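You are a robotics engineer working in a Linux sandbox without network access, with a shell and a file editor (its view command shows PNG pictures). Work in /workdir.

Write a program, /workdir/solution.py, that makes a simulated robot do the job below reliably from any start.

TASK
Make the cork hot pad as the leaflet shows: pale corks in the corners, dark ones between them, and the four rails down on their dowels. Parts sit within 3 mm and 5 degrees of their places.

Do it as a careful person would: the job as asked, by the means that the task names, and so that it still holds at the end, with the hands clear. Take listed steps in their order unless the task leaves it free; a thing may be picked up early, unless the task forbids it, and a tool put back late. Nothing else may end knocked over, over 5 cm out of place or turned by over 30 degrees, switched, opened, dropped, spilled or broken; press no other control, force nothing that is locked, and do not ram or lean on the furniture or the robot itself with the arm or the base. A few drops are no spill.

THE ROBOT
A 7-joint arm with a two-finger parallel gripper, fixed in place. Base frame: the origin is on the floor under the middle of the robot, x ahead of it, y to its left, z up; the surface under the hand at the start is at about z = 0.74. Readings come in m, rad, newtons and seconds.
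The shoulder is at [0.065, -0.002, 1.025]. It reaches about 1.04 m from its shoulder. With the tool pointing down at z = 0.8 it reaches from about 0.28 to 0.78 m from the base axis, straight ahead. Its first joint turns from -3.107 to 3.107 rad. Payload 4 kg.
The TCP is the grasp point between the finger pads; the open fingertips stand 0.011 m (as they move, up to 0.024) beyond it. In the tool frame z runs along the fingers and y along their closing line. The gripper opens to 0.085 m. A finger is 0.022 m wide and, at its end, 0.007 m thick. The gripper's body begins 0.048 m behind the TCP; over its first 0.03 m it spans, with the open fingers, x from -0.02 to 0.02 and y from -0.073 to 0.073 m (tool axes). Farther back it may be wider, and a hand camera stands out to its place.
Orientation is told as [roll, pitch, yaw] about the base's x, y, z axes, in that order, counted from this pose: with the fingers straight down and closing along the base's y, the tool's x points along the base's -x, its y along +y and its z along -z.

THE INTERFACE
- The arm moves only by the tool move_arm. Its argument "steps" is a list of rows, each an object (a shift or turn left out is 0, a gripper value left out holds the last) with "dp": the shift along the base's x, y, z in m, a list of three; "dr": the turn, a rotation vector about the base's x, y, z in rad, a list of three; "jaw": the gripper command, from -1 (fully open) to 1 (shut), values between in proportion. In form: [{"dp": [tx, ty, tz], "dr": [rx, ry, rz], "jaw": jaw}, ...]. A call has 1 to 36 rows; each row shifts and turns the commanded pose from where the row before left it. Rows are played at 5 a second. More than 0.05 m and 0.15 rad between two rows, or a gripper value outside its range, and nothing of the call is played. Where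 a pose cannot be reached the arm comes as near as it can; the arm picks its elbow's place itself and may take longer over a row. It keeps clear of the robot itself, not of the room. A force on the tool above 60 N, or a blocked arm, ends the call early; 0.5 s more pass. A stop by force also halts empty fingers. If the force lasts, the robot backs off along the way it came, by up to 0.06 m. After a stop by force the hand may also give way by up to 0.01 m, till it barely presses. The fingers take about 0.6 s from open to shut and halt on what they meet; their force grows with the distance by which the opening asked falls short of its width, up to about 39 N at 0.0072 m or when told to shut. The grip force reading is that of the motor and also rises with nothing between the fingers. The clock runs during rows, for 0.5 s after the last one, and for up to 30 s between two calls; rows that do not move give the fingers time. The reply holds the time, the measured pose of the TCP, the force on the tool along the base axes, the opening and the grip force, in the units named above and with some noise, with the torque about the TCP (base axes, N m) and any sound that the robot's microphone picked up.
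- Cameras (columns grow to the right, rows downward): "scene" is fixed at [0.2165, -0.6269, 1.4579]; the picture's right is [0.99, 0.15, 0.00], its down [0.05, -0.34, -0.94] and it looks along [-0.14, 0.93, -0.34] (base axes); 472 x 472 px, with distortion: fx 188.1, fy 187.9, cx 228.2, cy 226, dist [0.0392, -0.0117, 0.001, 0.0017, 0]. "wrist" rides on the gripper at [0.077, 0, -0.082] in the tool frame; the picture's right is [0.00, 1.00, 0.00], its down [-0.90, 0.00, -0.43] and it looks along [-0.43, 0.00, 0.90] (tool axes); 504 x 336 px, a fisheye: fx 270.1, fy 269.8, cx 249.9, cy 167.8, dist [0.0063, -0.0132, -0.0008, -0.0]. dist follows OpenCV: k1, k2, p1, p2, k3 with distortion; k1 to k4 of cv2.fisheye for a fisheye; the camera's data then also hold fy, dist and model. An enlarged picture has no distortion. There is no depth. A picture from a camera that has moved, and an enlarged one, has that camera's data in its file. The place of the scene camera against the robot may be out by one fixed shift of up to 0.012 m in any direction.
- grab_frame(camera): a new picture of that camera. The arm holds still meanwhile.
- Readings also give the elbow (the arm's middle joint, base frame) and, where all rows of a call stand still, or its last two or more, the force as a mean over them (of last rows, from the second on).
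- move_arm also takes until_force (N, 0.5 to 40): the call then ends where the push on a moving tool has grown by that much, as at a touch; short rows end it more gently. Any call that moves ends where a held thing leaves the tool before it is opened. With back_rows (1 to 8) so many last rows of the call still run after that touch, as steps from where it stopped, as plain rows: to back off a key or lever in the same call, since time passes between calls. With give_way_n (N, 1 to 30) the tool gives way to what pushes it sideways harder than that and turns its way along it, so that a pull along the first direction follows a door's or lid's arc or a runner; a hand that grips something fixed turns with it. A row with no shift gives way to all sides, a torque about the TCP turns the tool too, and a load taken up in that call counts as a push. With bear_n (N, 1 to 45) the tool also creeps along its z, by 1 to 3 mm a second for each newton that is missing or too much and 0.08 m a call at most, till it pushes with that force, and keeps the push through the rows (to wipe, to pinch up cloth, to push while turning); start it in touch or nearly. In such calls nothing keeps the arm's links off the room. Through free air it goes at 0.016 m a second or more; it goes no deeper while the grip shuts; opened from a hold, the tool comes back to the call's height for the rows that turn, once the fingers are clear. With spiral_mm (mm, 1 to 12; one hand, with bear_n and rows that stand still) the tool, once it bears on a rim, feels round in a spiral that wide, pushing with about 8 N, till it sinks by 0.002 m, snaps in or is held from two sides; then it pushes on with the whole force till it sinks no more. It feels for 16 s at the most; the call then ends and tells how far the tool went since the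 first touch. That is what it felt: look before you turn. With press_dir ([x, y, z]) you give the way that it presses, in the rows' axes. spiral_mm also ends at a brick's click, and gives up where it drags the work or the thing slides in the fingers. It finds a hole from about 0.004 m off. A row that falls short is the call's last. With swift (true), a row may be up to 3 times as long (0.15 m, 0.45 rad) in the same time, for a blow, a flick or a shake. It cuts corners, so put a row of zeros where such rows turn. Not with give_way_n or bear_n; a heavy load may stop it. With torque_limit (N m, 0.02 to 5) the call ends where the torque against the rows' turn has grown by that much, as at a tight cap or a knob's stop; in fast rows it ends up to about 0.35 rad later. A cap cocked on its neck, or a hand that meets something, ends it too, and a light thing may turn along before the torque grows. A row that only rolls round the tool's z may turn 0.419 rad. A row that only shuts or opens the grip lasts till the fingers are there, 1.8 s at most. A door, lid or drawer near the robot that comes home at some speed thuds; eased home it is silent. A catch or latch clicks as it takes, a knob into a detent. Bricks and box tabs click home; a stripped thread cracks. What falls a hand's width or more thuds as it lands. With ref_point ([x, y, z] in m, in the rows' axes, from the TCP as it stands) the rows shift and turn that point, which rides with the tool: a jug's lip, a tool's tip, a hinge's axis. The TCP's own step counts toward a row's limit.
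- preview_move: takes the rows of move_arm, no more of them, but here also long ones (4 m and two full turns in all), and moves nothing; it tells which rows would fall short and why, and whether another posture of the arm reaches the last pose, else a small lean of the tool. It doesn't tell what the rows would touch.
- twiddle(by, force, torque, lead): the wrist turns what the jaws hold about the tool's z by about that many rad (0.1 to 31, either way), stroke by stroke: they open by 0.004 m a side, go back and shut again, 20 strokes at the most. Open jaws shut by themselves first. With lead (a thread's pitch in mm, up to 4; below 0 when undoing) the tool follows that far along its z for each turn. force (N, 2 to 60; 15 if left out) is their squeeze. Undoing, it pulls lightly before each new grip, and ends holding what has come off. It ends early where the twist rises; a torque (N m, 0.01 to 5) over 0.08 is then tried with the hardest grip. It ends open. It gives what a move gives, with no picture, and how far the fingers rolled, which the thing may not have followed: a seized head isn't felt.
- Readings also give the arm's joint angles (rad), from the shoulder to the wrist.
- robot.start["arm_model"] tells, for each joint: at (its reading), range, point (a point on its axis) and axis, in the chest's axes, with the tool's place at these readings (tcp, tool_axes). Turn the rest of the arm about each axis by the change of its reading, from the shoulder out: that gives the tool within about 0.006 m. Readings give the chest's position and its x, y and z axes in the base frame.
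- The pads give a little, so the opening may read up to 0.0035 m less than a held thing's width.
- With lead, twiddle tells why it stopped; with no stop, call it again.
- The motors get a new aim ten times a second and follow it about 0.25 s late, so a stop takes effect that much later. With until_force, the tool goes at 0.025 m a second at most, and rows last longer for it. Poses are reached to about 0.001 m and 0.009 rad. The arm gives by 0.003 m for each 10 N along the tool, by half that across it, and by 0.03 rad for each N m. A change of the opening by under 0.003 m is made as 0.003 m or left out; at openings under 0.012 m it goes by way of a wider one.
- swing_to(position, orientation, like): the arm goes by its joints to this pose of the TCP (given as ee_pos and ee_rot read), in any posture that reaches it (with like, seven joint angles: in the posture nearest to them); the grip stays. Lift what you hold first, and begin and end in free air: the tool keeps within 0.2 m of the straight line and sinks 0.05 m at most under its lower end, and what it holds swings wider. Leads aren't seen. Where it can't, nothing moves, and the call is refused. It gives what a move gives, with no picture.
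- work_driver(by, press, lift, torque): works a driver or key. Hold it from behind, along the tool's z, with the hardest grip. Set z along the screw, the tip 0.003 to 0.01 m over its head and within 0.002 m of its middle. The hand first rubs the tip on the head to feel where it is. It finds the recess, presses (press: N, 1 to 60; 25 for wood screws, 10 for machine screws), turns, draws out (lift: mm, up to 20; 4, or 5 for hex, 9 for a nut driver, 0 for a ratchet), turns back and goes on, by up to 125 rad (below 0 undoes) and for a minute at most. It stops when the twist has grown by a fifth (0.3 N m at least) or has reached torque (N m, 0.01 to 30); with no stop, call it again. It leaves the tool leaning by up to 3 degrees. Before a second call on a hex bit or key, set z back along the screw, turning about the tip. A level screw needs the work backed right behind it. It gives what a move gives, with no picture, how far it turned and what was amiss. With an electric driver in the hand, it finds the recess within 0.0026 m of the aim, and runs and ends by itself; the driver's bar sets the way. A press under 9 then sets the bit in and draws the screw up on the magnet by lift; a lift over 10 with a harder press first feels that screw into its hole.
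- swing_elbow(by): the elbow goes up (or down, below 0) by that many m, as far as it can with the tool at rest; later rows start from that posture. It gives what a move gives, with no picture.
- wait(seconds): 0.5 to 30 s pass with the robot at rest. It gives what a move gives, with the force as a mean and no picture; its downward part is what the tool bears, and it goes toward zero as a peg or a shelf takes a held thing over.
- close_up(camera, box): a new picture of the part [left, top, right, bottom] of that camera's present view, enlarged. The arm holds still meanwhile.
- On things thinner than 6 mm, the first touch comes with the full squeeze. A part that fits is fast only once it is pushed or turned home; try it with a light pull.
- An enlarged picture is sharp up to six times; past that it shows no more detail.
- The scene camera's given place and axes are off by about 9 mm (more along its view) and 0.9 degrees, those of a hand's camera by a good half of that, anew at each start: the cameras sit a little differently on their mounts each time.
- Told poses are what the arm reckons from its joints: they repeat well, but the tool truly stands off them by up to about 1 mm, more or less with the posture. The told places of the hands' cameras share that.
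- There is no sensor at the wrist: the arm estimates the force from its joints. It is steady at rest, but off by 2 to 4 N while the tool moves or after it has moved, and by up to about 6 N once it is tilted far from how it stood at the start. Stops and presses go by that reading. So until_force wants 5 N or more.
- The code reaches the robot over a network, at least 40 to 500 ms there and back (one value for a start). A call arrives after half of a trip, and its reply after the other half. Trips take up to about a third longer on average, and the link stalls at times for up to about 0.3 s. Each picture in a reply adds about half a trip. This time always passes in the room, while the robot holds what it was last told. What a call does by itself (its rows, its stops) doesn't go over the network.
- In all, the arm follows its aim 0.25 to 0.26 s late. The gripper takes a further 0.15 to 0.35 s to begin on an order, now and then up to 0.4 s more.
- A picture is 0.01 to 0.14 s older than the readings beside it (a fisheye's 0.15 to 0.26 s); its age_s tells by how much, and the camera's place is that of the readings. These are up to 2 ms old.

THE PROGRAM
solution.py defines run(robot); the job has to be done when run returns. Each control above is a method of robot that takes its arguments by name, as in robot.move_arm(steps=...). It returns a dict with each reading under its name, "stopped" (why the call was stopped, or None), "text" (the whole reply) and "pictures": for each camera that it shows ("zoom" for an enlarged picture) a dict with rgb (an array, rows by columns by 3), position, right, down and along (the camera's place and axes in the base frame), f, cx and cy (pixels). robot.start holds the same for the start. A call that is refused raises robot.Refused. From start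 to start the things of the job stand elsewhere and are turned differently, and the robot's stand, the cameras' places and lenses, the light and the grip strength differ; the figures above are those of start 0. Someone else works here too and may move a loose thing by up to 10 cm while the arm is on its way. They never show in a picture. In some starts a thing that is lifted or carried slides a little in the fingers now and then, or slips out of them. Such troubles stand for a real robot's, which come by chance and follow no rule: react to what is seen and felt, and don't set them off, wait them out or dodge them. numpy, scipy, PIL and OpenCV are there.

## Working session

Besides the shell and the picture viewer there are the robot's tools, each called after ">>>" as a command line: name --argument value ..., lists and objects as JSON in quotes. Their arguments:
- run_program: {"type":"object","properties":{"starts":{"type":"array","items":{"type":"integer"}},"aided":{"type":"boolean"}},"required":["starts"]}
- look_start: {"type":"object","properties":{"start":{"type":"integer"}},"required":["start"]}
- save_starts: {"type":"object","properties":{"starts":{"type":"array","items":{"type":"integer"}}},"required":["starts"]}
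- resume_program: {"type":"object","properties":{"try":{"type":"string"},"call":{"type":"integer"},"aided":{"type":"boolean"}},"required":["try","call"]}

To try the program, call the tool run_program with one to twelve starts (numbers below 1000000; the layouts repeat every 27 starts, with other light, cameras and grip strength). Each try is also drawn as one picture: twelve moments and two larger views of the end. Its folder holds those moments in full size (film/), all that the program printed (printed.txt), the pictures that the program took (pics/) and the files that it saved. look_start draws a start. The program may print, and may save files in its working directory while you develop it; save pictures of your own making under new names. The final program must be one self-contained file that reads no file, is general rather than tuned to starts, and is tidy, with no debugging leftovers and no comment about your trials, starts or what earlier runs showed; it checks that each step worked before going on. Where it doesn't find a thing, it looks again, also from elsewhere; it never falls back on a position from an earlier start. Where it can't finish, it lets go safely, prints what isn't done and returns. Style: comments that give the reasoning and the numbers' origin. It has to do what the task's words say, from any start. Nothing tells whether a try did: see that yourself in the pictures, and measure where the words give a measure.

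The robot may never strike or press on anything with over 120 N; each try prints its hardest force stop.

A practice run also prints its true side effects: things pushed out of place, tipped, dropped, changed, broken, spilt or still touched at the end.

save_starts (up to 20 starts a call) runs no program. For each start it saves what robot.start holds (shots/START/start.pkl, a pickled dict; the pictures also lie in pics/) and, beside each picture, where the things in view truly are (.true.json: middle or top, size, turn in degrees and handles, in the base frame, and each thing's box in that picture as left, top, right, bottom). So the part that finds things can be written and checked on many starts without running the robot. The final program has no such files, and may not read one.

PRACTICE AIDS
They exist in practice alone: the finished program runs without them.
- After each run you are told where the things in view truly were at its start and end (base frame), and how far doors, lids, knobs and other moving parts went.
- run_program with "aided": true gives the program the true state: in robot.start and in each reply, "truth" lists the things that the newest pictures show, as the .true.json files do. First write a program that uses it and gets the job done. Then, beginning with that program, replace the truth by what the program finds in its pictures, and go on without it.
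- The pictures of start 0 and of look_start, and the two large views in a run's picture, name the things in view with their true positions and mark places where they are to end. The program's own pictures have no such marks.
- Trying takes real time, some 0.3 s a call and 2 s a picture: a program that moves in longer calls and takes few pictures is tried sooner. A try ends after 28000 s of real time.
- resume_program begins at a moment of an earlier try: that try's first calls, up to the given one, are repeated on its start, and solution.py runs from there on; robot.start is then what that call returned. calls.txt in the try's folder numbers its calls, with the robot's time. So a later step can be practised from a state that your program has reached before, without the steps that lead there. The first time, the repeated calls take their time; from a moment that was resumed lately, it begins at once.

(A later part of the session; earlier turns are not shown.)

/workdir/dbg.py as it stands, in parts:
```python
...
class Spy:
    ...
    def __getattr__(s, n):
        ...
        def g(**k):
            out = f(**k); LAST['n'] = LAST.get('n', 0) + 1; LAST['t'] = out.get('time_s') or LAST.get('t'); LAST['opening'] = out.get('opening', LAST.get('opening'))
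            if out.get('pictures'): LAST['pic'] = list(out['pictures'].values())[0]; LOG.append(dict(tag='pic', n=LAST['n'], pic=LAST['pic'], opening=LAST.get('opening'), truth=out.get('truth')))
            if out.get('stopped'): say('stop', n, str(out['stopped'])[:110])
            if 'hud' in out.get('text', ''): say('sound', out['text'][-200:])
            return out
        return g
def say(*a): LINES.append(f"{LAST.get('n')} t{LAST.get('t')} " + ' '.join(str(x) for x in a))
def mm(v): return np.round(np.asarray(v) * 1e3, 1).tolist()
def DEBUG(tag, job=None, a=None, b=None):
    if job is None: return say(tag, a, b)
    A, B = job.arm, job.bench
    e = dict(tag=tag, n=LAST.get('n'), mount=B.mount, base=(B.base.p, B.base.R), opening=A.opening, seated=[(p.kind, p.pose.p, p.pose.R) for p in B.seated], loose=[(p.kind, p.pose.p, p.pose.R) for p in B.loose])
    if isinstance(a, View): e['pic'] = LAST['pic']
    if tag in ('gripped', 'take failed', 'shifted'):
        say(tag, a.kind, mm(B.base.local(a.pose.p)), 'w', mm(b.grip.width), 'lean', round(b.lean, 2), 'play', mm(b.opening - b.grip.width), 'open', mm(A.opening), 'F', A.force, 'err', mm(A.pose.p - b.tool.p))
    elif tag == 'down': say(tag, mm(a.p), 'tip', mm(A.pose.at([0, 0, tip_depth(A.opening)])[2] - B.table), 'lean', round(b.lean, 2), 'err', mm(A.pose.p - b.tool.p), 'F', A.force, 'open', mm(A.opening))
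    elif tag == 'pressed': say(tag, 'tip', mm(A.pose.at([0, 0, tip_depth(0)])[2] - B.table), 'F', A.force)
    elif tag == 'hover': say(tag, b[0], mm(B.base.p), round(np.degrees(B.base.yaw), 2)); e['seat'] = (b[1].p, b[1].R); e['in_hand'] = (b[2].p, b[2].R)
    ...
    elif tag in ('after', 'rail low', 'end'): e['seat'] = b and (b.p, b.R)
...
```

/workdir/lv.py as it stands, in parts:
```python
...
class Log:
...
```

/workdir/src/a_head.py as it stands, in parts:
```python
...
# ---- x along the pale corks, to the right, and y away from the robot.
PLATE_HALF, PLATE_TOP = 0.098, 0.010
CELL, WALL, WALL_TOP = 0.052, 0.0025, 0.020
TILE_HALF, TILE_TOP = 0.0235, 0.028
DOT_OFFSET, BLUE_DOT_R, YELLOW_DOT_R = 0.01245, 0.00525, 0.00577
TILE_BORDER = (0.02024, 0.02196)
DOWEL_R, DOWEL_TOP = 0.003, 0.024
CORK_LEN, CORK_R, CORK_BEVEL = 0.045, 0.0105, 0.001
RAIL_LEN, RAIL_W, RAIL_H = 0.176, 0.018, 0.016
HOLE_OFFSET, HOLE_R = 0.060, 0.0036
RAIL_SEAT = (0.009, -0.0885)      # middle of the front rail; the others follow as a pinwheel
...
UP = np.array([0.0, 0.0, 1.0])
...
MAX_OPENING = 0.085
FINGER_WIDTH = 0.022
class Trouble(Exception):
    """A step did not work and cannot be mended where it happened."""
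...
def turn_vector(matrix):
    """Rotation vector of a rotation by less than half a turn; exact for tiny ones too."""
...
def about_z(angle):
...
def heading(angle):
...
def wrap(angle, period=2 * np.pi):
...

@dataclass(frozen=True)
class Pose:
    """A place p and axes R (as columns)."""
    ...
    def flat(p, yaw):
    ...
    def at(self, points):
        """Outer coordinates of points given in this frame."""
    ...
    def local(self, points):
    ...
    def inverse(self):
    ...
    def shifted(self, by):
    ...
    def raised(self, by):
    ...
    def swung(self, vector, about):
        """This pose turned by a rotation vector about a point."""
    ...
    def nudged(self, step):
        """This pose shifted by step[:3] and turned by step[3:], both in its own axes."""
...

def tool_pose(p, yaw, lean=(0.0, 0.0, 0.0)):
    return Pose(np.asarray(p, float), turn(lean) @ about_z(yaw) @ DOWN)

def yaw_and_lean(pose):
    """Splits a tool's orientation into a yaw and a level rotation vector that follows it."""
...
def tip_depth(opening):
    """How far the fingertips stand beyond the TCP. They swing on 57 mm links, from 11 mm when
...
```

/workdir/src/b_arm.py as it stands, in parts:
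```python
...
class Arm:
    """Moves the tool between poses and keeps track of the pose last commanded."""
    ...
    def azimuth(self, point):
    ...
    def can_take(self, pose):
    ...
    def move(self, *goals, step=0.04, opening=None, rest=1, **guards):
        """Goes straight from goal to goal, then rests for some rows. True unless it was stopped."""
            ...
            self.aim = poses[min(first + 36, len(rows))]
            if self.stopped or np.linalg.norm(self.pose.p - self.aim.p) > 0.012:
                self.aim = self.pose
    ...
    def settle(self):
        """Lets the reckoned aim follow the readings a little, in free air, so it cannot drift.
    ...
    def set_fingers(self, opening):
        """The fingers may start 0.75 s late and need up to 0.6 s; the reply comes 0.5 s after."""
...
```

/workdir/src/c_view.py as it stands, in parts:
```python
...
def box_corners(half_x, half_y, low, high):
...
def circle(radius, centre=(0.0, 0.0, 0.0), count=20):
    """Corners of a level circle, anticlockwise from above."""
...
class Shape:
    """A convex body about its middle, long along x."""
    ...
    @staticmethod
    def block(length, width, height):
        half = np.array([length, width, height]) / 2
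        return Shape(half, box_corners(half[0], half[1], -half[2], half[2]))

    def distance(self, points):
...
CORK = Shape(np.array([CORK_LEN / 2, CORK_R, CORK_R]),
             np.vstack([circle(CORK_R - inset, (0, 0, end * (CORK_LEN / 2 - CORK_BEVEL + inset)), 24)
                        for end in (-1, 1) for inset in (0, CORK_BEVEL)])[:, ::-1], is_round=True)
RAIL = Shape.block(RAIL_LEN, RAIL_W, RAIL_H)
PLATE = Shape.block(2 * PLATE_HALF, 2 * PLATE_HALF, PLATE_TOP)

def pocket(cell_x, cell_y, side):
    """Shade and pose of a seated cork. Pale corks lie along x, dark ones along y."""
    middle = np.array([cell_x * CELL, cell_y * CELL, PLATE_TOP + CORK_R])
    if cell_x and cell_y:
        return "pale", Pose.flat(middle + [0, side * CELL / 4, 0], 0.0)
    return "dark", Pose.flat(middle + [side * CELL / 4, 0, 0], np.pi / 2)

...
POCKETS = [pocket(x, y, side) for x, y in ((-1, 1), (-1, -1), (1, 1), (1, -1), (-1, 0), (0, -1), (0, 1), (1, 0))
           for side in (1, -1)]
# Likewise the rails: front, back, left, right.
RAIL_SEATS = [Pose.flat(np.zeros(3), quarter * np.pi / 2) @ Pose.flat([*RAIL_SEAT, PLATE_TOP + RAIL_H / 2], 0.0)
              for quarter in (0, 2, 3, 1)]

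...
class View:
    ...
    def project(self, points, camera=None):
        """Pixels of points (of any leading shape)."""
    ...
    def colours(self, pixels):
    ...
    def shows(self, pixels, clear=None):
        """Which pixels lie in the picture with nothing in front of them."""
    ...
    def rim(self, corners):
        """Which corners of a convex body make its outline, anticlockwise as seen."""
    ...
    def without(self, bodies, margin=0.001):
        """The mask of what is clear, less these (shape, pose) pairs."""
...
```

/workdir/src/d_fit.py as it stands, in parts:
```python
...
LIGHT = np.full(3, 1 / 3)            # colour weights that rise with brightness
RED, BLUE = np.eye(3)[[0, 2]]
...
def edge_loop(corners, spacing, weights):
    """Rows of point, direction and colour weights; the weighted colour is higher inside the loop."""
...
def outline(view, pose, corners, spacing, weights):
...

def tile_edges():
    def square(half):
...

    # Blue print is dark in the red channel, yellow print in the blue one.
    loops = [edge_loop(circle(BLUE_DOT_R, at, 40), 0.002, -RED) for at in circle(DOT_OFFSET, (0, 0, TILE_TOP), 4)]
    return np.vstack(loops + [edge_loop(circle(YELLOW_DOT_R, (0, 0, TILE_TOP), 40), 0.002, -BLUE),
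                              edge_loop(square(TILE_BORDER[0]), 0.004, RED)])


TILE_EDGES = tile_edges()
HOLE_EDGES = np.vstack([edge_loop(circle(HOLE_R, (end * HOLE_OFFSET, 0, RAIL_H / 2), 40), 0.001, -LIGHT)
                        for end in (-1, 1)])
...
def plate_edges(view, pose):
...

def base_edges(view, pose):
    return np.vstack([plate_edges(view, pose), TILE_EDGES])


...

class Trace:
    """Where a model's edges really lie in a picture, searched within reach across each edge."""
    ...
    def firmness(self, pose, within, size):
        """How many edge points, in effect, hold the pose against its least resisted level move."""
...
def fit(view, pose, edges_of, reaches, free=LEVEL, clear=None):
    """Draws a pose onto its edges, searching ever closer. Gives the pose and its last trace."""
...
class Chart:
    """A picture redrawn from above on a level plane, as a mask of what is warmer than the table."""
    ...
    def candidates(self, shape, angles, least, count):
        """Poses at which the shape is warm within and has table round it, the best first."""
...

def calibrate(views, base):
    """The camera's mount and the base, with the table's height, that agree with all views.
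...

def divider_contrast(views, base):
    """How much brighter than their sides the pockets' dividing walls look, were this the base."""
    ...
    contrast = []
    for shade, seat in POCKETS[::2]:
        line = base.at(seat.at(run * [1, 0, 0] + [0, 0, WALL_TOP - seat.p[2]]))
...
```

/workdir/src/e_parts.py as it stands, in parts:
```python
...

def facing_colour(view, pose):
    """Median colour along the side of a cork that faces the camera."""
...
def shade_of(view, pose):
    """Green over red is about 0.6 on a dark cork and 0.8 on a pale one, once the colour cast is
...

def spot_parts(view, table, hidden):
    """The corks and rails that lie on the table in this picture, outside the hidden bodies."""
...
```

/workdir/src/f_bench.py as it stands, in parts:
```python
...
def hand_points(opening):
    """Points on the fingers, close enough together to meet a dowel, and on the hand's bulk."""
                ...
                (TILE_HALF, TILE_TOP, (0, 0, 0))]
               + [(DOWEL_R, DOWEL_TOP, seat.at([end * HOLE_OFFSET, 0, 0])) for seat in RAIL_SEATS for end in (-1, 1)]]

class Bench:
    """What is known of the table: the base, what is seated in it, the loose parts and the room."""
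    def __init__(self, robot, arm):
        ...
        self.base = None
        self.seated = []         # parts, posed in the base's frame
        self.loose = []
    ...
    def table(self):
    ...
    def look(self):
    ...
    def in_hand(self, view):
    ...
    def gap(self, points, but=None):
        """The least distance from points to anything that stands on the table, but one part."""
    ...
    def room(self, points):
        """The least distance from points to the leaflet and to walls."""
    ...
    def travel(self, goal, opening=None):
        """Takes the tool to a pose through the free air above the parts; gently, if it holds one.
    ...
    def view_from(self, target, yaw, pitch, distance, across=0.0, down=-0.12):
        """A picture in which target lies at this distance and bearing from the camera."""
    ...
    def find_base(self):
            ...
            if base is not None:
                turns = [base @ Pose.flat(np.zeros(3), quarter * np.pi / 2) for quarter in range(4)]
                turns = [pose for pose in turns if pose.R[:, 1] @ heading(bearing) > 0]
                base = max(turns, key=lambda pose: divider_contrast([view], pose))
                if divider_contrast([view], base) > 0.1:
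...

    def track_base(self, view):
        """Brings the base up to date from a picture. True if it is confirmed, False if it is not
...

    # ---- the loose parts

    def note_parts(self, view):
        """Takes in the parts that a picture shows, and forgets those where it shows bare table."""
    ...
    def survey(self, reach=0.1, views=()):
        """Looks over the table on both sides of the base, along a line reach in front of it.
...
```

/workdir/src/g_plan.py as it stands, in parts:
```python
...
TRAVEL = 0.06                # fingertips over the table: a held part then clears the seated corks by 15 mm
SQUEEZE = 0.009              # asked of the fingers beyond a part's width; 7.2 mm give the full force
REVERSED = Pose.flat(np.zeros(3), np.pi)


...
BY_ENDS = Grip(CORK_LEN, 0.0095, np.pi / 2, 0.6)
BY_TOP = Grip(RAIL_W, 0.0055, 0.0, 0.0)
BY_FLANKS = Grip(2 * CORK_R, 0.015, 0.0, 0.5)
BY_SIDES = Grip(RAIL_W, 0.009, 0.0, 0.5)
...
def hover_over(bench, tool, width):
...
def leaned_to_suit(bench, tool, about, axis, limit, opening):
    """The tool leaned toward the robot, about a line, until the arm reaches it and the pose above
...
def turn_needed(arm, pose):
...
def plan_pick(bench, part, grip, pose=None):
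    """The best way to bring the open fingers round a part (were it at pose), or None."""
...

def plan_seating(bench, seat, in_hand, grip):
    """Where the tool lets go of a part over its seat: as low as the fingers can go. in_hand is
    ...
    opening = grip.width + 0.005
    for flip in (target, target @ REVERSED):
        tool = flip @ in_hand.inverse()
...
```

View /workdir/v/m.png

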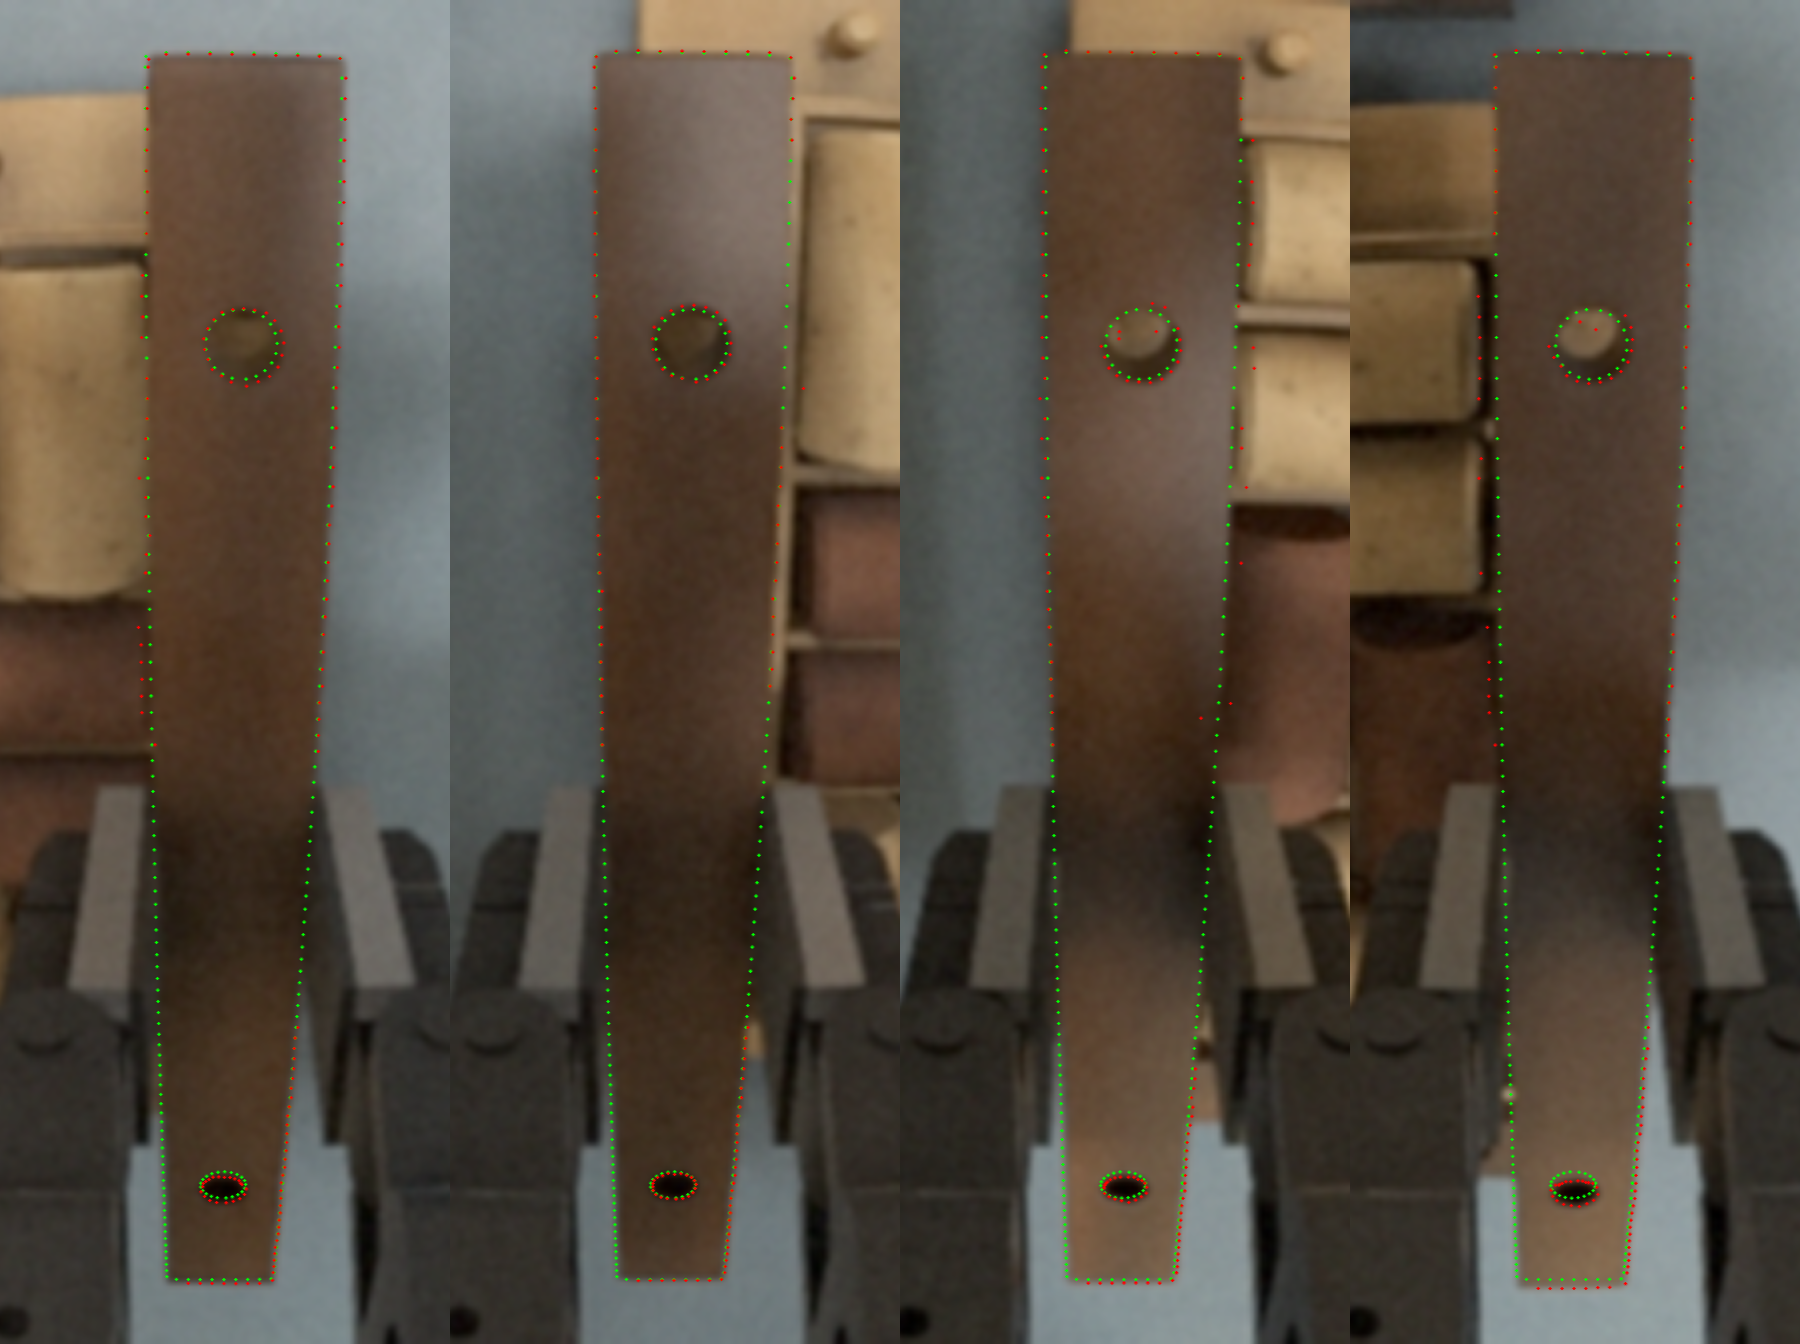

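```bash
cd /workdir && cp -r src src_v1 && python3 - <<'E'
import re
def sub(f,a,b,c=1):
    s=open(f).read(); assert s.count(a)>=1,(f,a); open(f,'w').write(s.replace(a,b) if c==0 else s.replace(a,b,c))
sub('src/a_head.py','PLATE_HALF, PLATE_TOP = 0.098, 0.010','PLATE_HALF, PLATE_TOP, PLATE_BEVEL = 0.098, 0.010, 0.00085')
sub('src/a_head.py','RAIL_LEN, RAIL_W, RAIL_H = 0.176, 0.018, 0.016','RAIL_LEN, RAIL_W, RAIL_H, RAIL_BEVEL = 0.176, 0.018, 0.016, 0.0003')
sub('src/a_head.py','HOLE_OFFSET, HOLE_R = 0.060, 0.0036','HOLE_OFFSET, HOLE_R = 0.060, 0.0035')
sub('src/b_arm.py','''            if self.stopped or np.linalg.norm(self.pose.p - self.aim.p) > 0.012:''','''            if self.stopped or (not guards and np.linalg.norm(self.pose.p - self.aim.p) > 0.012):''')
sub('src/c_view.py','''    def block(length, width, height):
        half = np.array([length, width, height]) / 2
        return Shape(half, box_corners(half[0], half[1], -half[2], half[2]))''','''    def block(length, width, height, bevel=0.0):
        half = np.array([length, width, height]) / 2
        return Shape(half, np.vstack([box_corners(x, y, -z, z) for x, y, z in half - bevel * (1 - np.eye(3))]))''')
sub('src/c_view.py','RAIL = Shape.block(RAIL_LEN, RAIL_W, RAIL_H)','RAIL = Shape.block(RAIL_LEN, RAIL_W, RAIL_H, RAIL_BEVEL)')
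sub('src/c_view.py','PLATE = Shape.block(2 * PLATE_HALF, 2 * PLATE_HALF, PLATE_TOP)','''PLATE = Shape.block(2 * PLATE_HALF, 2 * PLATE_HALF, PLATE_TOP, PLATE_BEVEL)


@dataclass(eq=False)
class Part:
    kind: str                # "pale", "dark" or "rail"
    pose: Pose
    failures: int = 0

    @property
    def shape(self):
        return RAIL if self.kind == "rail" else CORK

    @property
    def body(self):
        return self.shape, self.pose

    def spine(self):
        """Points along its middle line."""
        return self.pose.at(np.linspace(-0.8, 0.8, 17)[:, None] * [self.shape.half[0], 0, 0])

    def overlaps(self, other):
        return (self.shape.distance(self.pose.local(other.spine())) < 0.002).mean() > 0.2''')
sub('src/c_view.py','''    """Shade and pose of a seated cork. Pale corks lie along x, dark ones along y."""''','''    """A seated cork. Pale ones lie along x in the corners, dark ones along y between them."""''')
sub('src/c_view.py','''return "pale", Pose.flat(middle + [0, side * CELL / 4, 0], 0.0)''','''return Part("pale", Pose.flat(middle + [0, side * CELL / 4, 0], 0.0))''')
sub('src/c_view.py','''return "dark", Pose.flat(middle + [side * CELL / 4, 0, 0], np.pi / 2)''','''return Part("dark", Pose.flat(middle + [side * CELL / 4, 0, 0], np.pi / 2))''')
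sub('src/c_view.py','''RAIL_SEATS = [Pose.flat(np.zeros(3), quarter * np.pi / 2) @ Pose.flat([*RAIL_SEAT, PLATE_TOP + RAIL_H / 2], 0.0)
              for quarter in (0, 2, 3, 1)]''','''RAIL_SEATS = [Part("rail", quarter_turn(quarters) @ Pose.flat([*RAIL_SEAT, PLATE_TOP + RAIL_H / 2], 0.0))
              for quarters in (0, 2, 3, 1)]
SEATS = POCKETS + RAIL_SEATS''')
sub('src/a_head.py','''def tool_pose(''','''def quarter_turn(quarters):
    return Pose.flat(np.zeros(3), quarters * np.pi / 2)


def tool_pose(''')
s=open('src/e_parts.py').read(); a=s.index('@dataclass'); b=s.index('def facing_colour'); open('src/e_parts.py','w').write(s[:a]+s[b:])
sub('src/e_parts.py','base @ Pose.flat(np.zeros(3), quarter * np.pi / 2)','base @ quarter_turn(quarter)')
sub('src/f_bench.py','base @ Pose.flat(np.zeros(3), quarter * np.pi / 2)','base @ quarter_turn(quarter)')
sub('src/f_bench.py','seat.at([end * HOLE_OFFSET, 0, 0])) for seat in RAIL_SEATS for end in (-1, 1)]]','seat.pose.at([end * HOLE_OFFSET, 0, 0]))\n                  for seat in RAIL_SEATS for end in (-1, 1)]]')
# edges
s=open('src/d_fit.py').read(); a=s.index('def tile_edges'); b=s.index('HOLE_EDGES =')
s=s[:a]+'''# Blue print is dark in the red channel, yellow print in the blue one.
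DOT_EDGES = np.vstack([edge_loop(circle(BLUE_DOT_R, at, 40), 0.002, -RED) for at in circle(DOT_OFFSET, UP * TILE_TOP, 4)]
                      + [edge_loop(circle(YELLOW_DOT_R, UP * TILE_TOP, 40), 0.002, -BLUE)])
BORDER_EDGES = edge_loop(circle(BORDER_HALF * np.sqrt(2), UP * TILE_TOP, 4) @ about_z(np.pi / 4), 0.004, RED)
'''+s[b:]
s=s.replace('''def base_edges(view, pose):
    return np.vstack([plate_edges(view, pose), TILE_EDGES])
''','''def rough_base_edges(view, pose):
    """Without the tile's border, which a wide search would mix up with the tile's own rim."""
    return np.vstack([plate_edges(view, pose), DOT_EDGES])


def base_edges(view, pose):
    return np.vstack([rough_base_edges(view, pose), BORDER_EDGES])
''')
s=s.replace('''class Trace:''','''def raised_rail_edges(view, pose):
    """Over the base a rail is no warmer than its ground, but still has less blue in it."""
    return np.vstack([outline(view, pose, RAIL.corners, 0.002, -BLUE), HOLE_EDGES])


class Trace:''')
s=s.replace('''def calibrate(views, base):''','''def fit_base(view, guess, clear):
    """The base from a guess that is within 4 mm. Gives it with its trace and its support."""
    pose, _ = fit(view, guess, rough_base_edges, (0.004, 0.002), clear=clear)
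    pose, trace = fit(view, pose, base_edges, (0.0015, 0.001), clear=clear)
    return pose, trace, trace.support(pose, 0.0008)


def calibrate(views, base):''')
a=s.index('    for shade, seat in POCKETS[::2]:')
s=s[:a]+'''    for seat in POCKETS[::2]:
        cell, pose = np.round(seat.pose.p / CELL) * CELL + UP * WALL_TOP, base @ seat.pose
        line = base.at(cell) + run * pose.R[:, 0]
        left, top, right = (view.colours(view.project(line + k * WALL * pose.R[:, 1])) @ LIGHT for k in (-1, 0, 1))
        contrast.append(np.mean((2 * top - left - right) / (top + 1)))
    return np.mean(contrast)
'''
s=s.replace('def divider_contrast(views, base):','def divider_contrast(view, base):')
open('src/d_fit.py','w').write(s)
sub('src/a_head.py','TILE_BORDER = (0.02024, 0.02196)\n','')
sub('src/a_head.py','TILE_HALF, TILE_TOP = 0.0235, 0.028','TILE_HALF, TILE_TOP, BORDER_HALF = 0.0235, 0.028, 0.02024')
sub('src/f_bench.py','divider_contrast([view],','divider_contrast(view,',0)
sub('src/e_parts.py','''def spot_parts(''','''def pocket_step(view, pose):
    """The step in brightness, as a share of it, at the foot of a pocket's far wall. A cork hides
    that step behind its own smooth side. None if this view is too steep or too flat to tell."""
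    eye = pose.local(view.camera.p)
    slope, near = abs(eye[1]) / eye[2], np.sign(eye[1])
    foot = np.linspace(-0.01, 0.01, 11)[:, None] * [1, 0, 0] + [0, -near * (CELL / 2 - WALL) / 2, -CORK_R]
    pixels = view.project(pose.at([foot + [0, near * 0.0018, 0], foot + [0, 0, 0.0018 / max(slope, 0.1)]]))
    if not (0.42 < slope < 1.2 and abs(eye[0]) < eye[2] and view.shows(pixels).all()):
        return None
    floor, wall = np.median(view.colours(pixels) @ LIGHT, axis=1)
    return abs(floor - wall) / max(floor, wall, 1.0)


def looks_seated(view, base, seat):
    """Whether the picture shows the right part in this seat; None if it cannot tell."""
    pose = base @ seat.pose
    if seat.kind == "rail":
        trace = Trace(view, pose, raised_rail_edges(view, pose), 0.003)
        DEBUG("rail look", None, trace.visible / trace.total, trace.support(pose, 0.0012))
        return None if trace.visible < 0.5 * trace.total else trace.support(pose, 0.0012) > 0.6
    step = pocket_step(view, pose)
    DEBUG("step", None, step, shade_of(view, pose))
    return None if step is None else step < 0.17 and shade_of(view, pose) == seat.kind


def spot_parts(''')
s=open('src/f_bench.py').read(); a=s.index('    def track_base'); b=s.index('    # ---- the loose parts')
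s=s[:a]+'''    def clear_of_parts(self, view):
        return view.without([(seat.shape, self.base @ seat.pose) for seat in self.seated] + self.in_hand(view))

    def base_is_gone(self, view):
        """For pictures from the side, in which the plate's upper edge may pass for its lower one."""
        pose, trace, support = fit_base(view, self.base, self.clear_of_parts(view))
        DEBUG("side", None, (trace.visible, round(support, 2)), mm(self.base.local(pose.p)))
        return trace.visible > 50 and support < 0.45

    def track_base(self, view):
        """Brings the base up to date from a picture taken above it. False if that is not sure."""
        clear = self.clear_of_parts(view)
        pose, trace, support = fit_base(view, self.base, clear)
        if support < 0.8:
            ticks = np.linspace(-0.012, 0.012, 5)
            pose, trace, support = max((fit_base(view, self.base.shifted([x, y, 0]), clear) for x in ticks for y in ticks),
                                       key=lambda found: found[2])
        DEBUG("track", None, (trace.visible, round(support, 2), round(trace.firmness(pose, 0.0008, PLATE_HALF), 1)), (mm(self.base.local(pose.p)), round(np.degrees(pose.yaw - self.base.yaw), 2)))
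        # The tile alone has a firmness of 0.8, and gives the yaw to a tenth of a degree.
        sure = trace.visible > 50 and support > 0.7 and trace.firmness(pose, 0.0008, PLATE_HALF) > 0.5
        if sure:
            self.base = pose
        return sure

    def refind_base(self):
        """Looks for a base that has been moved. It keeps its height, and its sides their names.
        The first look is from afar, the second from near by and past whatever the hand holds."""
        for quarters, pitch, across in ((1, 0.2, 0.35), (0, 0.3, -0.35), (2, 0.3, 0.35), (1, 0.0, -0.35)):
            yaw = self.base.yaw - quarters * np.pi / 2
            view = self.view_from(self.base.p, yaw, pitch, 0.35, across)
            if view is None:
                continue
            chart = Chart(view, self.table + RAIL_H, 0.003, view.without(self.in_hand(view)), slant=1.6)
            known = self.base
            for found in chart.candidates(PLATE, known.yaw + np.radians(np.arange(-44, 45, 2)), 0.4, 2):
                self.base = Pose.flat([*found.p[:2], self.table], known.yaw + wrap(found.yaw - known.yaw))
                view = self.view_from(self.base.p + UP * TILE_TOP, yaw, 0.0, 0.19, across, -0.2)
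                if view is not None and self.track_base(view):
                    return
                self.base = known
        raise Trouble("the base was moved and not found again")

'''+s[b:]
s=s.replace("self.seated = []         # parts, posed in the base's frame","self.seated = []         # the seats that have been filled")
open('src/f_bench.py','w').write(s)
sub('src/g_plan.py','REVERSED = Pose.flat(np.zeros(3), np.pi)\n','')
sub('src/g_plan.py','target @ REVERSED','target @ quarter_turn(2)')
E
cat > /tmp/plan_tail.py <<'E'
def held_squarely(seat):
    """The pose in the tool of a part for this seat that has been taken as planned."""
    grip = seating_grip(seat)
    return tool_pose(UP * (tip_depth(grip.width) - grip.cover + seat.shape.half[2]), grip.yaw).inverse()


def plan_seating(bench, seat, in_hand, base=None):
    """Where the tool lets go of a part over its seat: as low as the fingers can go. in_hand is
    the part's pose in the tool. Out of plumb reach a cork is leaned, but a rail is not: its
    inner finger would meet the corks before the holes had caught the dowels."""
    target, grip, options = (base or bench.base) @ seat.pose, seating_grip(seat), []
    opening = grip.width + 0.005
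    # A cork leans about its own axis at no cost, and end down only a little.
    tangential = abs(target.R[:, 0] @ heading(bench.arm.azimuth(target.p))) < 0.7
    axis, limit = (target.R[:, 0], 0.25) if tangential else (target.R[:, 1], 0.1)
    for flip in (target, target @ quarter_turn(2)):
        found = leaned_to_suit(bench, flip @ in_hand.inverse(), target.p, axis, limit * (grip is BY_ENDS), opening)
        if found is None:
            continue
        tool, lean = found
        points = np.vstack([tool.at(hand_points(width)) for width in (grip.width, opening)])
        for rise in np.arange(0.0005, 0.03, 0.0005):
            if base or bench.gap(points + UP * rise) > 0.0007:
                cost = 3 * lean + 0.04 * turn_needed(bench.arm, tool) + 20 * rise
                options.append(Reach(tool.raised(rise), opening, grip, lean, cost))
                break
    return min(options, key=lambda reach: reach.cost, default=None)


def plan_touch(bench, seat, along):
    """The tool with its shut fingertips on top of a seated part, along it from its middle."""
    pose = bench.base @ seat.pose
    point = pose.at([along, 0, seat.shape.half[2]])
    tools = []
    for flip in (0, np.pi):
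        tool = tool_pose(point + UP * tip_depth(0), pose.yaw + flip)
        found = leaned_to_suit(bench, tool, point, np.cross(heading(bench.arm.azimuth(point)), UP), 0.3, 0.0)
        if found:
            tools.append(found[0].raised(point[2] - found[0].at(hand_points(0))[:, 2].min()))
    return min(tools, key=lambda tool: turn_needed(bench.arm, tool), default=None)


def plan_hook(bench):
    """The tool with both fingers just behind the plate, between its dowels, 2 mm over the table."""
    edge = bench.base.at([0, PLATE_HALF + HOOK_GAP, 0.002])
    tool = tool_pose(edge + FINGER_WIDTH / 2 * bench.base.R[:, 1] + UP * tip_depth(HOOK_OPENING),
                     bench.base.yaw - np.pi / 2)
    return leaned_to_suit(bench, tool, edge, bench.base.R[:, 0], 0.65, HOOK_OPENING)


def lane(bench, length):
    """The block of room that the base passes through when drawn so far toward the robot."""
    return Shape.block(2 * PLATE_HALF, length, TILE_TOP), bench.base @ Pose.flat([0, -PLATE_HALF - length / 2, 0.01], 0)


def plan_set_down(bench, part, reach):
    """The shortest shift that takes a part, held so, to bare table where it can be taken for
    seating. The lane in front of the base stays free."""
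    ticks = np.arange(-0.4, 0.401, 0.015)
    shifts = sorted((np.array([x, y, 0]) for x in ticks for y in ticks), key=np.linalg.norm)
    fingers, (shape, pose) = reach.tool.at(hand_points(reach.opening)), lane(bench, 0.05)
    for shift in shifts:
        spine, tool = part.spine() + shift, reach.tool.shifted(shift)
        if (np.linalg.norm((part.pose.p + shift - bench.arm.shoulder)[:2]) < 0.67
                and all(border.local(spine)[:, 0].min() > 0.05 for border in bench.borders)
                and shape.distance(pose.local(spine)).min() > 0.03
                and bench.gap(spine, but=part) > 0.038 and bench.gap(fingers + shift, but=part) > 0.005
                and bench.arm.can_take(tool) and bench.room(fingers + shift) > 0.01
                and plan_pick(bench, part, seating_grip(part), part.pose.shifted(shift))):
            return shift
    return None
E
python3 - <<'E'
s=open('/workdir/src/g_plan.py').read(); s=s[:s.index('def plan_seating')]+open('/tmp/plan_tail.py').read()
s=s.replace('''@dataclass(frozen=True)
class Reach''','''def seating_grip(part):
    return BY_TOP if part.kind == "rail" else BY_ENDS


@dataclass(frozen=True)
class Reach''')
s=s.replace('''7.2 mm give the full force
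''','''7.2 mm give the full force
HOOK_GAP, HOOK_OPENING = 0.008, 0.05     # how the fingers stand behind the plate to draw it nearer
''')
open('/workdir/src/g_plan.py','w').write(s)
E
cat > src/h_job.py <<'E'
# --------------------------------------------------------------------------------------- the job

TOUCH = 8.0                  # newtons that end a move down; the force reading is off by up to 4
STIFFNESS = 2300.0           # newtons for each metre that the aim lies under a fingertip that presses


class Job:
    def __init__(self, robot):
        self.arm = Arm(robot)
        self.bench = Bench(robot, self.arm)
        self.taken = None    # the held part as it lay, and how it was reached

    # ---- taking and letting go

    def holds(self, grip):
        """The pads give by up to 3.5 mm; empty fingers close by the whole squeeze."""
        return -0.0055 < self.arm.opening - grip.width < 0.003

    def still_holds(self):
        if self.bench.held and not self.holds(self.taken[1].grip):
            DEBUG("lost", self, self.bench.look(), None)
            self.bench.held = None
        return self.bench.held is not None

    def rise(self, opening=None, rest=0):
        self.arm.move(hover_over(self.bench, self.arm.aim, self.arm.opening), opening=opening, step=0.015, rest=rest)

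    def let_go(self, opening):
        self.arm.set_fingers(opening)
        self.bench.held = None
        self.rise(rest=1)

    def take(self, part, grip):
        """Looks at a part from just above, then lifts it. True if it is in the hand."""
        arm, bench = self.arm, self.bench
        reach = plan_pick(bench, part, grip)
        for _ in range(3):
            if reach is None or not bench.travel(hover_over(bench, reach.tool, grip.width), reach.opening):
                return False
            view = bench.look()
            if bench.base_is_gone(view):
                bench.refind_base()
            bench.note_parts(view)
            reach = plan_pick(bench, part, grip) if part in bench.loose else None
            if reach and np.linalg.norm(hover_over(bench, reach.tool, grip.width).p - arm.aim.p) < 0.012 \
                    and turn_needed(arm, reach.tool) < 0.2:
                break
        else:
            return False
        arm.move(hover_over(bench, reach.tool, grip.width).raised(-0.015), opening=reach.opening, rest=2)
        if arm.move(reach.tool, step=0.005, until_force=TOUCH):
            arm.set_fingers(grip.width - SQUEEZE)
            DEBUG("gripped", self, part, reach)
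            if self.holds(grip):
                # A cork is the same however it is rolled, so it counts as upright in the hand.
                roll = yaw_and_lean(reach.tool)[1] * (grip is BY_ENDS)
                bench.held = Part(part.kind, reach.tool.inverse() @ part.pose.swung(roll, part.pose.p))
                bench.loose.remove(part)
                self.taken = part, reach
                self.rise()
                return self.still_holds()
            arm.set_fingers(reach.opening)
        DEBUG("take failed", self, part, reach)
        self.rise()
        return False

    def set_down(self):
        """Lays the held part on the nearest bare table that suits; failing that, where it was."""
        bench, (part, reach) = self.bench, self.taken
        shift = plan_set_down(bench, part, reach)
        shift = np.zeros(3) if shift is None else shift
        down = reach.tool.shifted(shift)
        bench.travel(hover_over(bench, down, reach.grip.width))
        if self.still_holds():
            self.arm.move(down.raised(0.0003), step=0.005, until_force=TOUCH)
            bench.loose.append(Part(part.kind, part.pose.shifted(shift), part.failures + 1))
            self.let_go(reach.opening)
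        DEBUG("shifted", self, part, reach)

    def shift(self, part):
        """Moves a part by any grip to where it lies free. True if it was taken up."""
        grips = (BY_SIDES,) if part.kind == "rail" else (BY_FLANKS, BY_ENDS)
        grip = next((grip for grip in grips if plan_pick(self.bench, part, grip)), None)
        taken = grip is not None and self.take(part, grip)
        if taken:
            self.set_down()
        return taken

    def fetch(self, seat):
        """Gets a part for this seat into the hand: the handiest one, or one that is first freed."""
        bench, grip = self.bench, seating_grip(seat)
        lines = [0.1, 0.22, -0.02]
        for _ in range(16):
            parts = [part for part in bench.loose if part.kind == seat.kind and part.failures < 5]
            if not parts:
                if not lines:
                    break
                bench.survey(lines.pop(0))
                continue
            plans = [(part, plan_pick(bench, part, grip)) for part in parts]
            plans = [(reach.cost + np.linalg.norm(part.pose.p - bench.base.at(seat.pose.p)) + part.failures, part)
                     for part, reach in plans if reach]
            if plans:
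                part = min(plans, key=lambda plan: plan[0])[1]
                if self.take(part, grip):
                    return
            else:
                part = min(parts, key=lambda part: part.failures)
                gaps = {other: other.shape.distance(other.pose.local(part.spine())).min() for other in bench.loose}
                any(self.shift(other) for other in sorted(gaps, key=gaps.get) if gaps[other] < 0.045)
            part.failures += 1
        raise Trouble(f"no {name_of(seat)} could be found and taken")

    # ---- the base

    def bring_into_reach(self, seat):
        """Draws the base toward the robot, by no more than this seat needs."""
        arm, bench = self.arm, self.bench
        for _ in range(4):
            toward = -bench.base.R[:, 1]
            needed = next((pull for pull in np.arange(0, 0.2, 0.002)
                           if plan_seating(bench, seat, held_squarely(seat), bench.base.shifted(toward * pull))), None)
            if needed == 0:
                return
            hook = needed and plan_hook(bench)
            if not hook:
                break
            pull, (tool, lean) = needed + 0.003, hook
            shape, pose = lane(bench, pull)
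            for part in [part for part in bench.loose if shape.distance(pose.local(part.spine())).min() < 0.025]:
                self.shift(part)
            bench.travel(hover_over(bench, tool, HOOK_OPENING), HOOK_OPENING)
            if not bench.track_base(bench.look()):
                bench.refind_base()
                continue
            tool = tool.shifted(plan_hook(bench)[0].p - tool.p)
            # The leaning fingers meet the plate's upper edge, 8 mm above their tips.
            end = tool.shifted(toward * (pull + HOOK_GAP - 0.008 * np.tan(lean)))
            if arm.move(tool, step=0.005, until_force=TOUCH):
                arm.move(end, step=0.005, until_force=20)
                bench.base = bench.base.shifted(toward * max(pull - (end.p - arm.pose.p) @ toward, 0))
                arm.move(arm.aim.shifted(-toward * 0.005), rest=0)
            self.rise(rest=2)
            DEBUG("drawn", self, bench.look(), (pull, lean))
            if not bench.track_base(bench.look()):
                bench.refind_base()
        raise Trouble("the base could not be brought into reach")

    # ---- seating

    def bring_over(self, seat):
        """Carries the held part over its seat and looks at the base from there. Gives that
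        picture; None if the part was lost, or laid down because the base has left the reach."""
        bench = self.bench
        for _ in range(4):
            reach = plan_seating(bench, seat, bench.held.pose)
            if reach is None:
                break
            hover = hover_over(bench, reach.tool, reach.grip.width)
            bench.travel(hover)
            if not self.still_holds():
                return None
            view, known = bench.look(), bench.base
            sure = bench.track_base(view)
            DEBUG("hover", self, view, (sure, seat.pose, bench.held.pose))
            if not sure:
                bench.refind_base()
            elif np.linalg.norm(bench.base.p - known.p) < 0.008:
                return view
        if self.still_holds():
            self.set_down()
        return None

    def touch(self, seat, force=TOUCH, along=0.0, rub=0.0):
        """Presses on a seated part with shut fingers, if asked rubbing it round by so much.
        Gives how far above its due height its top was felt."""
        arm, bench = self.arm, self.bench
        top = plan_touch(bench, seat, along)
        if top is None:
            raise Trouble("the base is out of reach")
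        bench.travel(hover_over(bench, top, 0.0), 0.0)
        arm.move(top.raised(0.016), rest=0)
        arm.move(top.raised(-force / STIFFNESS - 0.003), step=0.003, until_force=force)
        if rub:
            self.wiggle(arm.aim.raised(-0.002), rub)
        height = arm.pose.p[2] - top.p[2]
        DEBUG("touched", self, mm(height), force)
        self.rise()
        return height

    def wiggle(self, about, radius):
        ring = [about.shifted(radius * heading(angle)) for angle in np.arange(9) * np.pi / 4]
        self.arm.move(*ring, about, rest=2)

    def seat_cork(self, seat):
        """A cork that has gone down between the walls can only roll to the middle of its pocket."""
        arm, bench = self.arm, self.bench
        for _ in range(2):
            view = self.bring_over(seat)
            reach = view and plan_seating(bench, seat, bench.held.pose)
            if not reach:
                break
            DEBUG("before", None, pocket_step(view, bench.base @ seat.pose), None)
            arm.move(reach.tool.raised(0.02), rest=0)
            arm.move(reach.tool, step=0.005, until_force=TOUCH)
            DEBUG("down", self, seat.pose, reach)
            underside = (arm.pose @ bench.held.pose).p[2] - CORK_R - bench.table
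            if underside < WALL_TOP - 0.001:
                self.let_go(reach.opening)
                view = bench.look()
                DEBUG("after", self, view, seat.pose)
                return looks_seated(view, bench.base, seat) or abs(self.touch(seat)) < 0.0025
            self.rise()
        return False

    def measure_held_rail(self, view):
        """The pads fix its line; it may have slid along them or dipped at one end. The fit's
        pitch scatters by half a degree, so less than one degree is taken for none."""
        held = self.bench.held
        guesses = [view.tool @ held.pose.nudged([x, 0, z, 0, pitch, 0]) for x, z, pitch in
                   [(0, 0, 0)] + [(x, -0.002, pitch) for x in (-0.01, -0.005, 0, 0.005, 0.01) for pitch in (-0.1, 0, 0.1)]]
        best, best_support = None, 0.4
        for guess in guesses:
            pose, trace = fit(view, guess, raised_rail_edges, (0.005, 0.003, 0.002, 0.001), [0, 2, 4])
            if trace.support(pose, 0.0005) > best_support + 0.03:
                best, best_support = view.tool.inverse() @ pose, trace.support(pose, 0.0005)
            if best_support > 0.8:
                break
        if best is not None:
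            DEBUG("rail in hand", self, view, (held.pose, best, best_support))
            dip = np.linalg.norm(turn_vector(held.pose.R.T @ best.R))
            held.pose = best if dip > np.radians(1) else Pose(best.p, held.pose.R)

    def hook_rail(self, seat):
        """Lowers the held rail until its holes have caught both dowels, by some 2 mm. Their
        chamfers forgive 1.1 mm. A rail that stands on them holds the tool 2 mm too high, and is
        moved round in small circles until it drops."""
        arm, bench = self.arm, self.bench
        for _ in range(3):
            view = self.bring_over(seat)
            if view is None:
                return None
            self.measure_held_rail(view)
            reach = plan_seating(bench, seat, bench.held.pose)
            if reach is None:
                continue
            arm.move(reach.tool.raised(0.01), step=0.01, rest=2)
            arm.settle()
            if not self.still_holds():
                return None
            view = bench.look()
            self.measure_held_rail(view)
            reach = bench.track_base(view) and plan_seating(bench, seat, bench.held.pose)
            if reach:
                arm.move(reach.tool.raised(0.005), step=0.005, rest=1)
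                arm.move(reach.tool, step=0.002, rest=2)
                for radius in (0.001, 0.002, None):
                    DEBUG("down", self, seat.pose, reach)
                    if arm.pose.p[2] < reach.tool.p[2] + 0.001:
                        return reach
                    if radius:
                        self.wiggle(reach.tool, radius)
            self.rise()
        return None

    def press_rail(self, seat):
        """A loose rail slides down by itself; a tight or a cocked one needs a push over each dowel."""
        height = self.touch(seat, 12)
        for force in (15, 30, 40):
            if height < 0.0015:
                break
            for end in (-1, 1):
                self.touch(seat, force, end * HOLE_OFFSET, rub=0.0015)
            height = self.touch(seat, force)
        return abs(height) < 0.0015

    def seat_rail(self, seat):
        reach = self.hook_rail(seat)
        if reach is None:
            return False
        self.let_go(reach.opening)
        view = self.bench.look()
        self.bench.track_base(view)
        DEBUG("after", self, view, seat.pose)
        DEBUG("seen", None, looks_seated(view, self.bench.base, seat), None)
        return self.press_rail(seat)

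    def fill(self, seat):
        for _ in range(5):
            self.bring_into_reach(seat)
            self.fetch(seat)
            if self.seat_rail(seat) if seat.kind == "rail" else self.seat_cork(seat):
                self.bench.seated.append(seat)
                return
            if self.still_holds():
                self.set_down()
        raise Trouble(f"a {name_of(seat)} would not go into its place")

    def inspect(self):
        """Looks the pad over from two sides, and feels for each part that the pictures leave in doubt."""
        bench = self.bench
        views = [bench.view_from(bench.base.p + UP * TILE_TOP, bench.base.yaw - np.pi / 2, 0.15, 0.22, across)
                 for across in (0.5, -0.5)]
        if not all(view and bench.track_base(view) for view in views):
            bench.refind_base()
        for seat in list(bench.seated):
            verdicts = {looks_seated(view, bench.base, seat) for view in views if view}
            if True not in verdicts and abs(self.touch(seat)) > 0.0025:
                bench.seated.remove(seat)
        DEBUG("end", self, views[0], None)

    def do(self):
        self.bench.survey(views=self.bench.calibrate())
        DEBUG("surveyed", self, None, None)
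        for _ in range(3):
            for seat in SEATS:
                if seat not in self.bench.seated:
                    self.fill(seat)
            self.inspect()
            if len(self.bench.seated) == len(SEATS):
                return
        raise Trouble("parts did not stay in their places")

    def withdraw(self):
        if self.still_holds():
            self.rise()
            self.set_down()
        self.rise(MAX_OPENING, rest=3)
        self.arm.move(self.arm.aim.shifted(0.04 * (UP - heading(self.arm.azimuth(self.arm.aim.p)))))


def name_of(part):
    return "rail" if part.kind == "rail" else f"{part.kind} cork"


def run(robot):
    job = Job(robot)
    try:
        job.do()
        print("The hot pad is assembled.")
    except (Trouble, robot.Refused) as trouble:
        missing = [name_of(seat) for seat in SEATS if seat not in job.bench.seated]
        print(f"Not finished: {trouble}. Still missing:",
              ", ".join(f"{missing.count(name)} x {name}" for name in sorted(set(missing))))
    job.withdraw()
E
python3 - <<'E'
s=open('/workdir/dbg.py').read()
s=s.replace("elif tag == 'pressed': say(tag, 'tip', mm(A.pose.at([0, 0, tip_depth(0)])[2] - B.table), 'F', A.force)","elif tag == 'touched': say(tag, a, b, 'F', A.force)\n    elif tag in ('lost', 'drawn'): say(tag, b, mm(B.base.local(A.pose.p)), mm(A.opening))")
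s=s.replace("def say(*a): LINES.append(f\"{LAST.get('n')} t{LAST.get('t')} \" + ' '.join(str(x) for x in a))","import re\ndef say(*a): LINES.append(re.sub(r'(\\.\\d\\d\\d)\\d+', r'\\1', re.sub(r'np\\.\\w+64\\(([^)]*)\\)', r'\\1', f\"{LAST.get('n')} t{LAST.get('t')} \" + ' '.join(str(x) for x in a))))")
s=s.replace("str(out['stopped'])[:110]","str(out['stopped'])[:150]")
open('/workdir/dbg.py','w').write(s)
E
./build.sh dbg.py && python3 - <<'E'
from lv import *
G=Log('011'); 
for e in G.L:
    if e['tag']=='hover':
        b=G.bench(e['n']); b.base=G.base; b.held=Part('rail' if e['n']>260 else 'pale',Pose(*e['in_hand'])); V=G.view(e['n'])
        p,t,s=fit_base(V,G.base,b.clear_of_parts(V)); print(e['n'],t.visible,round(s,2),round(t.firmness(p,.0008,PLATE_HALF),1),mm(G.base.local(p.p)),pocket_step(V,G.base@Pose(*e['seat'])))
    if e['tag']=='after' and e['n']<262:
        V=G.view(e['n']); print('     after',pocket_step(V,G.base@Pose(*e['seat'])),shade_of(V,G.base@Pose(*e['seat'])))
E
```

```text
39 131 0.85 17.2 [1.4, -1.3, 0.0] 0.546516055971043
     after 0.010443566380694517 pale
53 142 0.74 18.0 [1.6, -0.1, 0.0] 0.5488688352124429
     after 0.03682059515378395 pale
67 231 0.9 13.9 [0.4, 0.0, 0.0] 0.4904349055395005
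     after 0.005514111594945713 pale
81 214 0.93 12.2 [0.1, 0.0, 0.0] 0.09245682674124586
     after 0.060862854002195994 pale
95 145 0.86 26.5 [-0.1, -1.3, 0.0] 0.46096423323119673
     after 0.023377136318455324 pale
109 147 0.76 21.0 [-0.6, -0.5, 0.0] 0.5449354461662832
     after 0.006473941728090192 pale
123 228 0.88 12.0 [-0.4, -0.1, 0.0] 0.5032908067308642
     after 0.0627628144294134 pale
137 215 0.97 13.9 [-0.5, 0.1, 0.0] 0.37433868472407517
141 213 0.88 11.0 [-0.7, 0.1, 0.0] 0.49040143464645525
     after 0.017782115213006208 pale
155 228 0.79 9.2 [-0.0, -0.0, 0.0] 0.07941878425862046
     after 0.11460593277831503 dark
169 211 0.92 16.6 [0.0, 0.1, 0.0] 0.09602122123646145
     after 0.005528794061208056 dark
183 210 0.92 20.7 [-0.4, 0.4, 0.0] 0.27524456870679365
     after 0.12883081320234002 dark
197 229 0.97 23.6 [-0.1, 0.4, 0.0] 0.2728871415986261
     after 0.011786999803638796 dark
211 187 0.87 22.6 [0.2, -0.9, 0.0] 0.06565758072653871
     after 0.03529354564410986 dark
225 207 0.98 27.5 [0.1, -0.1, 0.0] 0.17855987633825743
     after 0.09793614662183048 dark
239 200 0.97 21.1 [-0.8, -0.2, 0.0] 0.2732851134504665
     after 0.04153143260314451 dark
253 147 0.8 22.7 [-0.5, 0.1, 0.0] 0.10167921493329803
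     after 0.09388542636993594 dark
267 183 0.96 18.7 [-0.4, 0.4, 0.0] None
288 135 0.94 5.8 [0.1, -0.8, 0.0] None
309 127 0.99 2.0 [0.8, 0.2, 0.0] None
330 96 1.0 0.6 [-0.7, -0.5, 0.0] None
```

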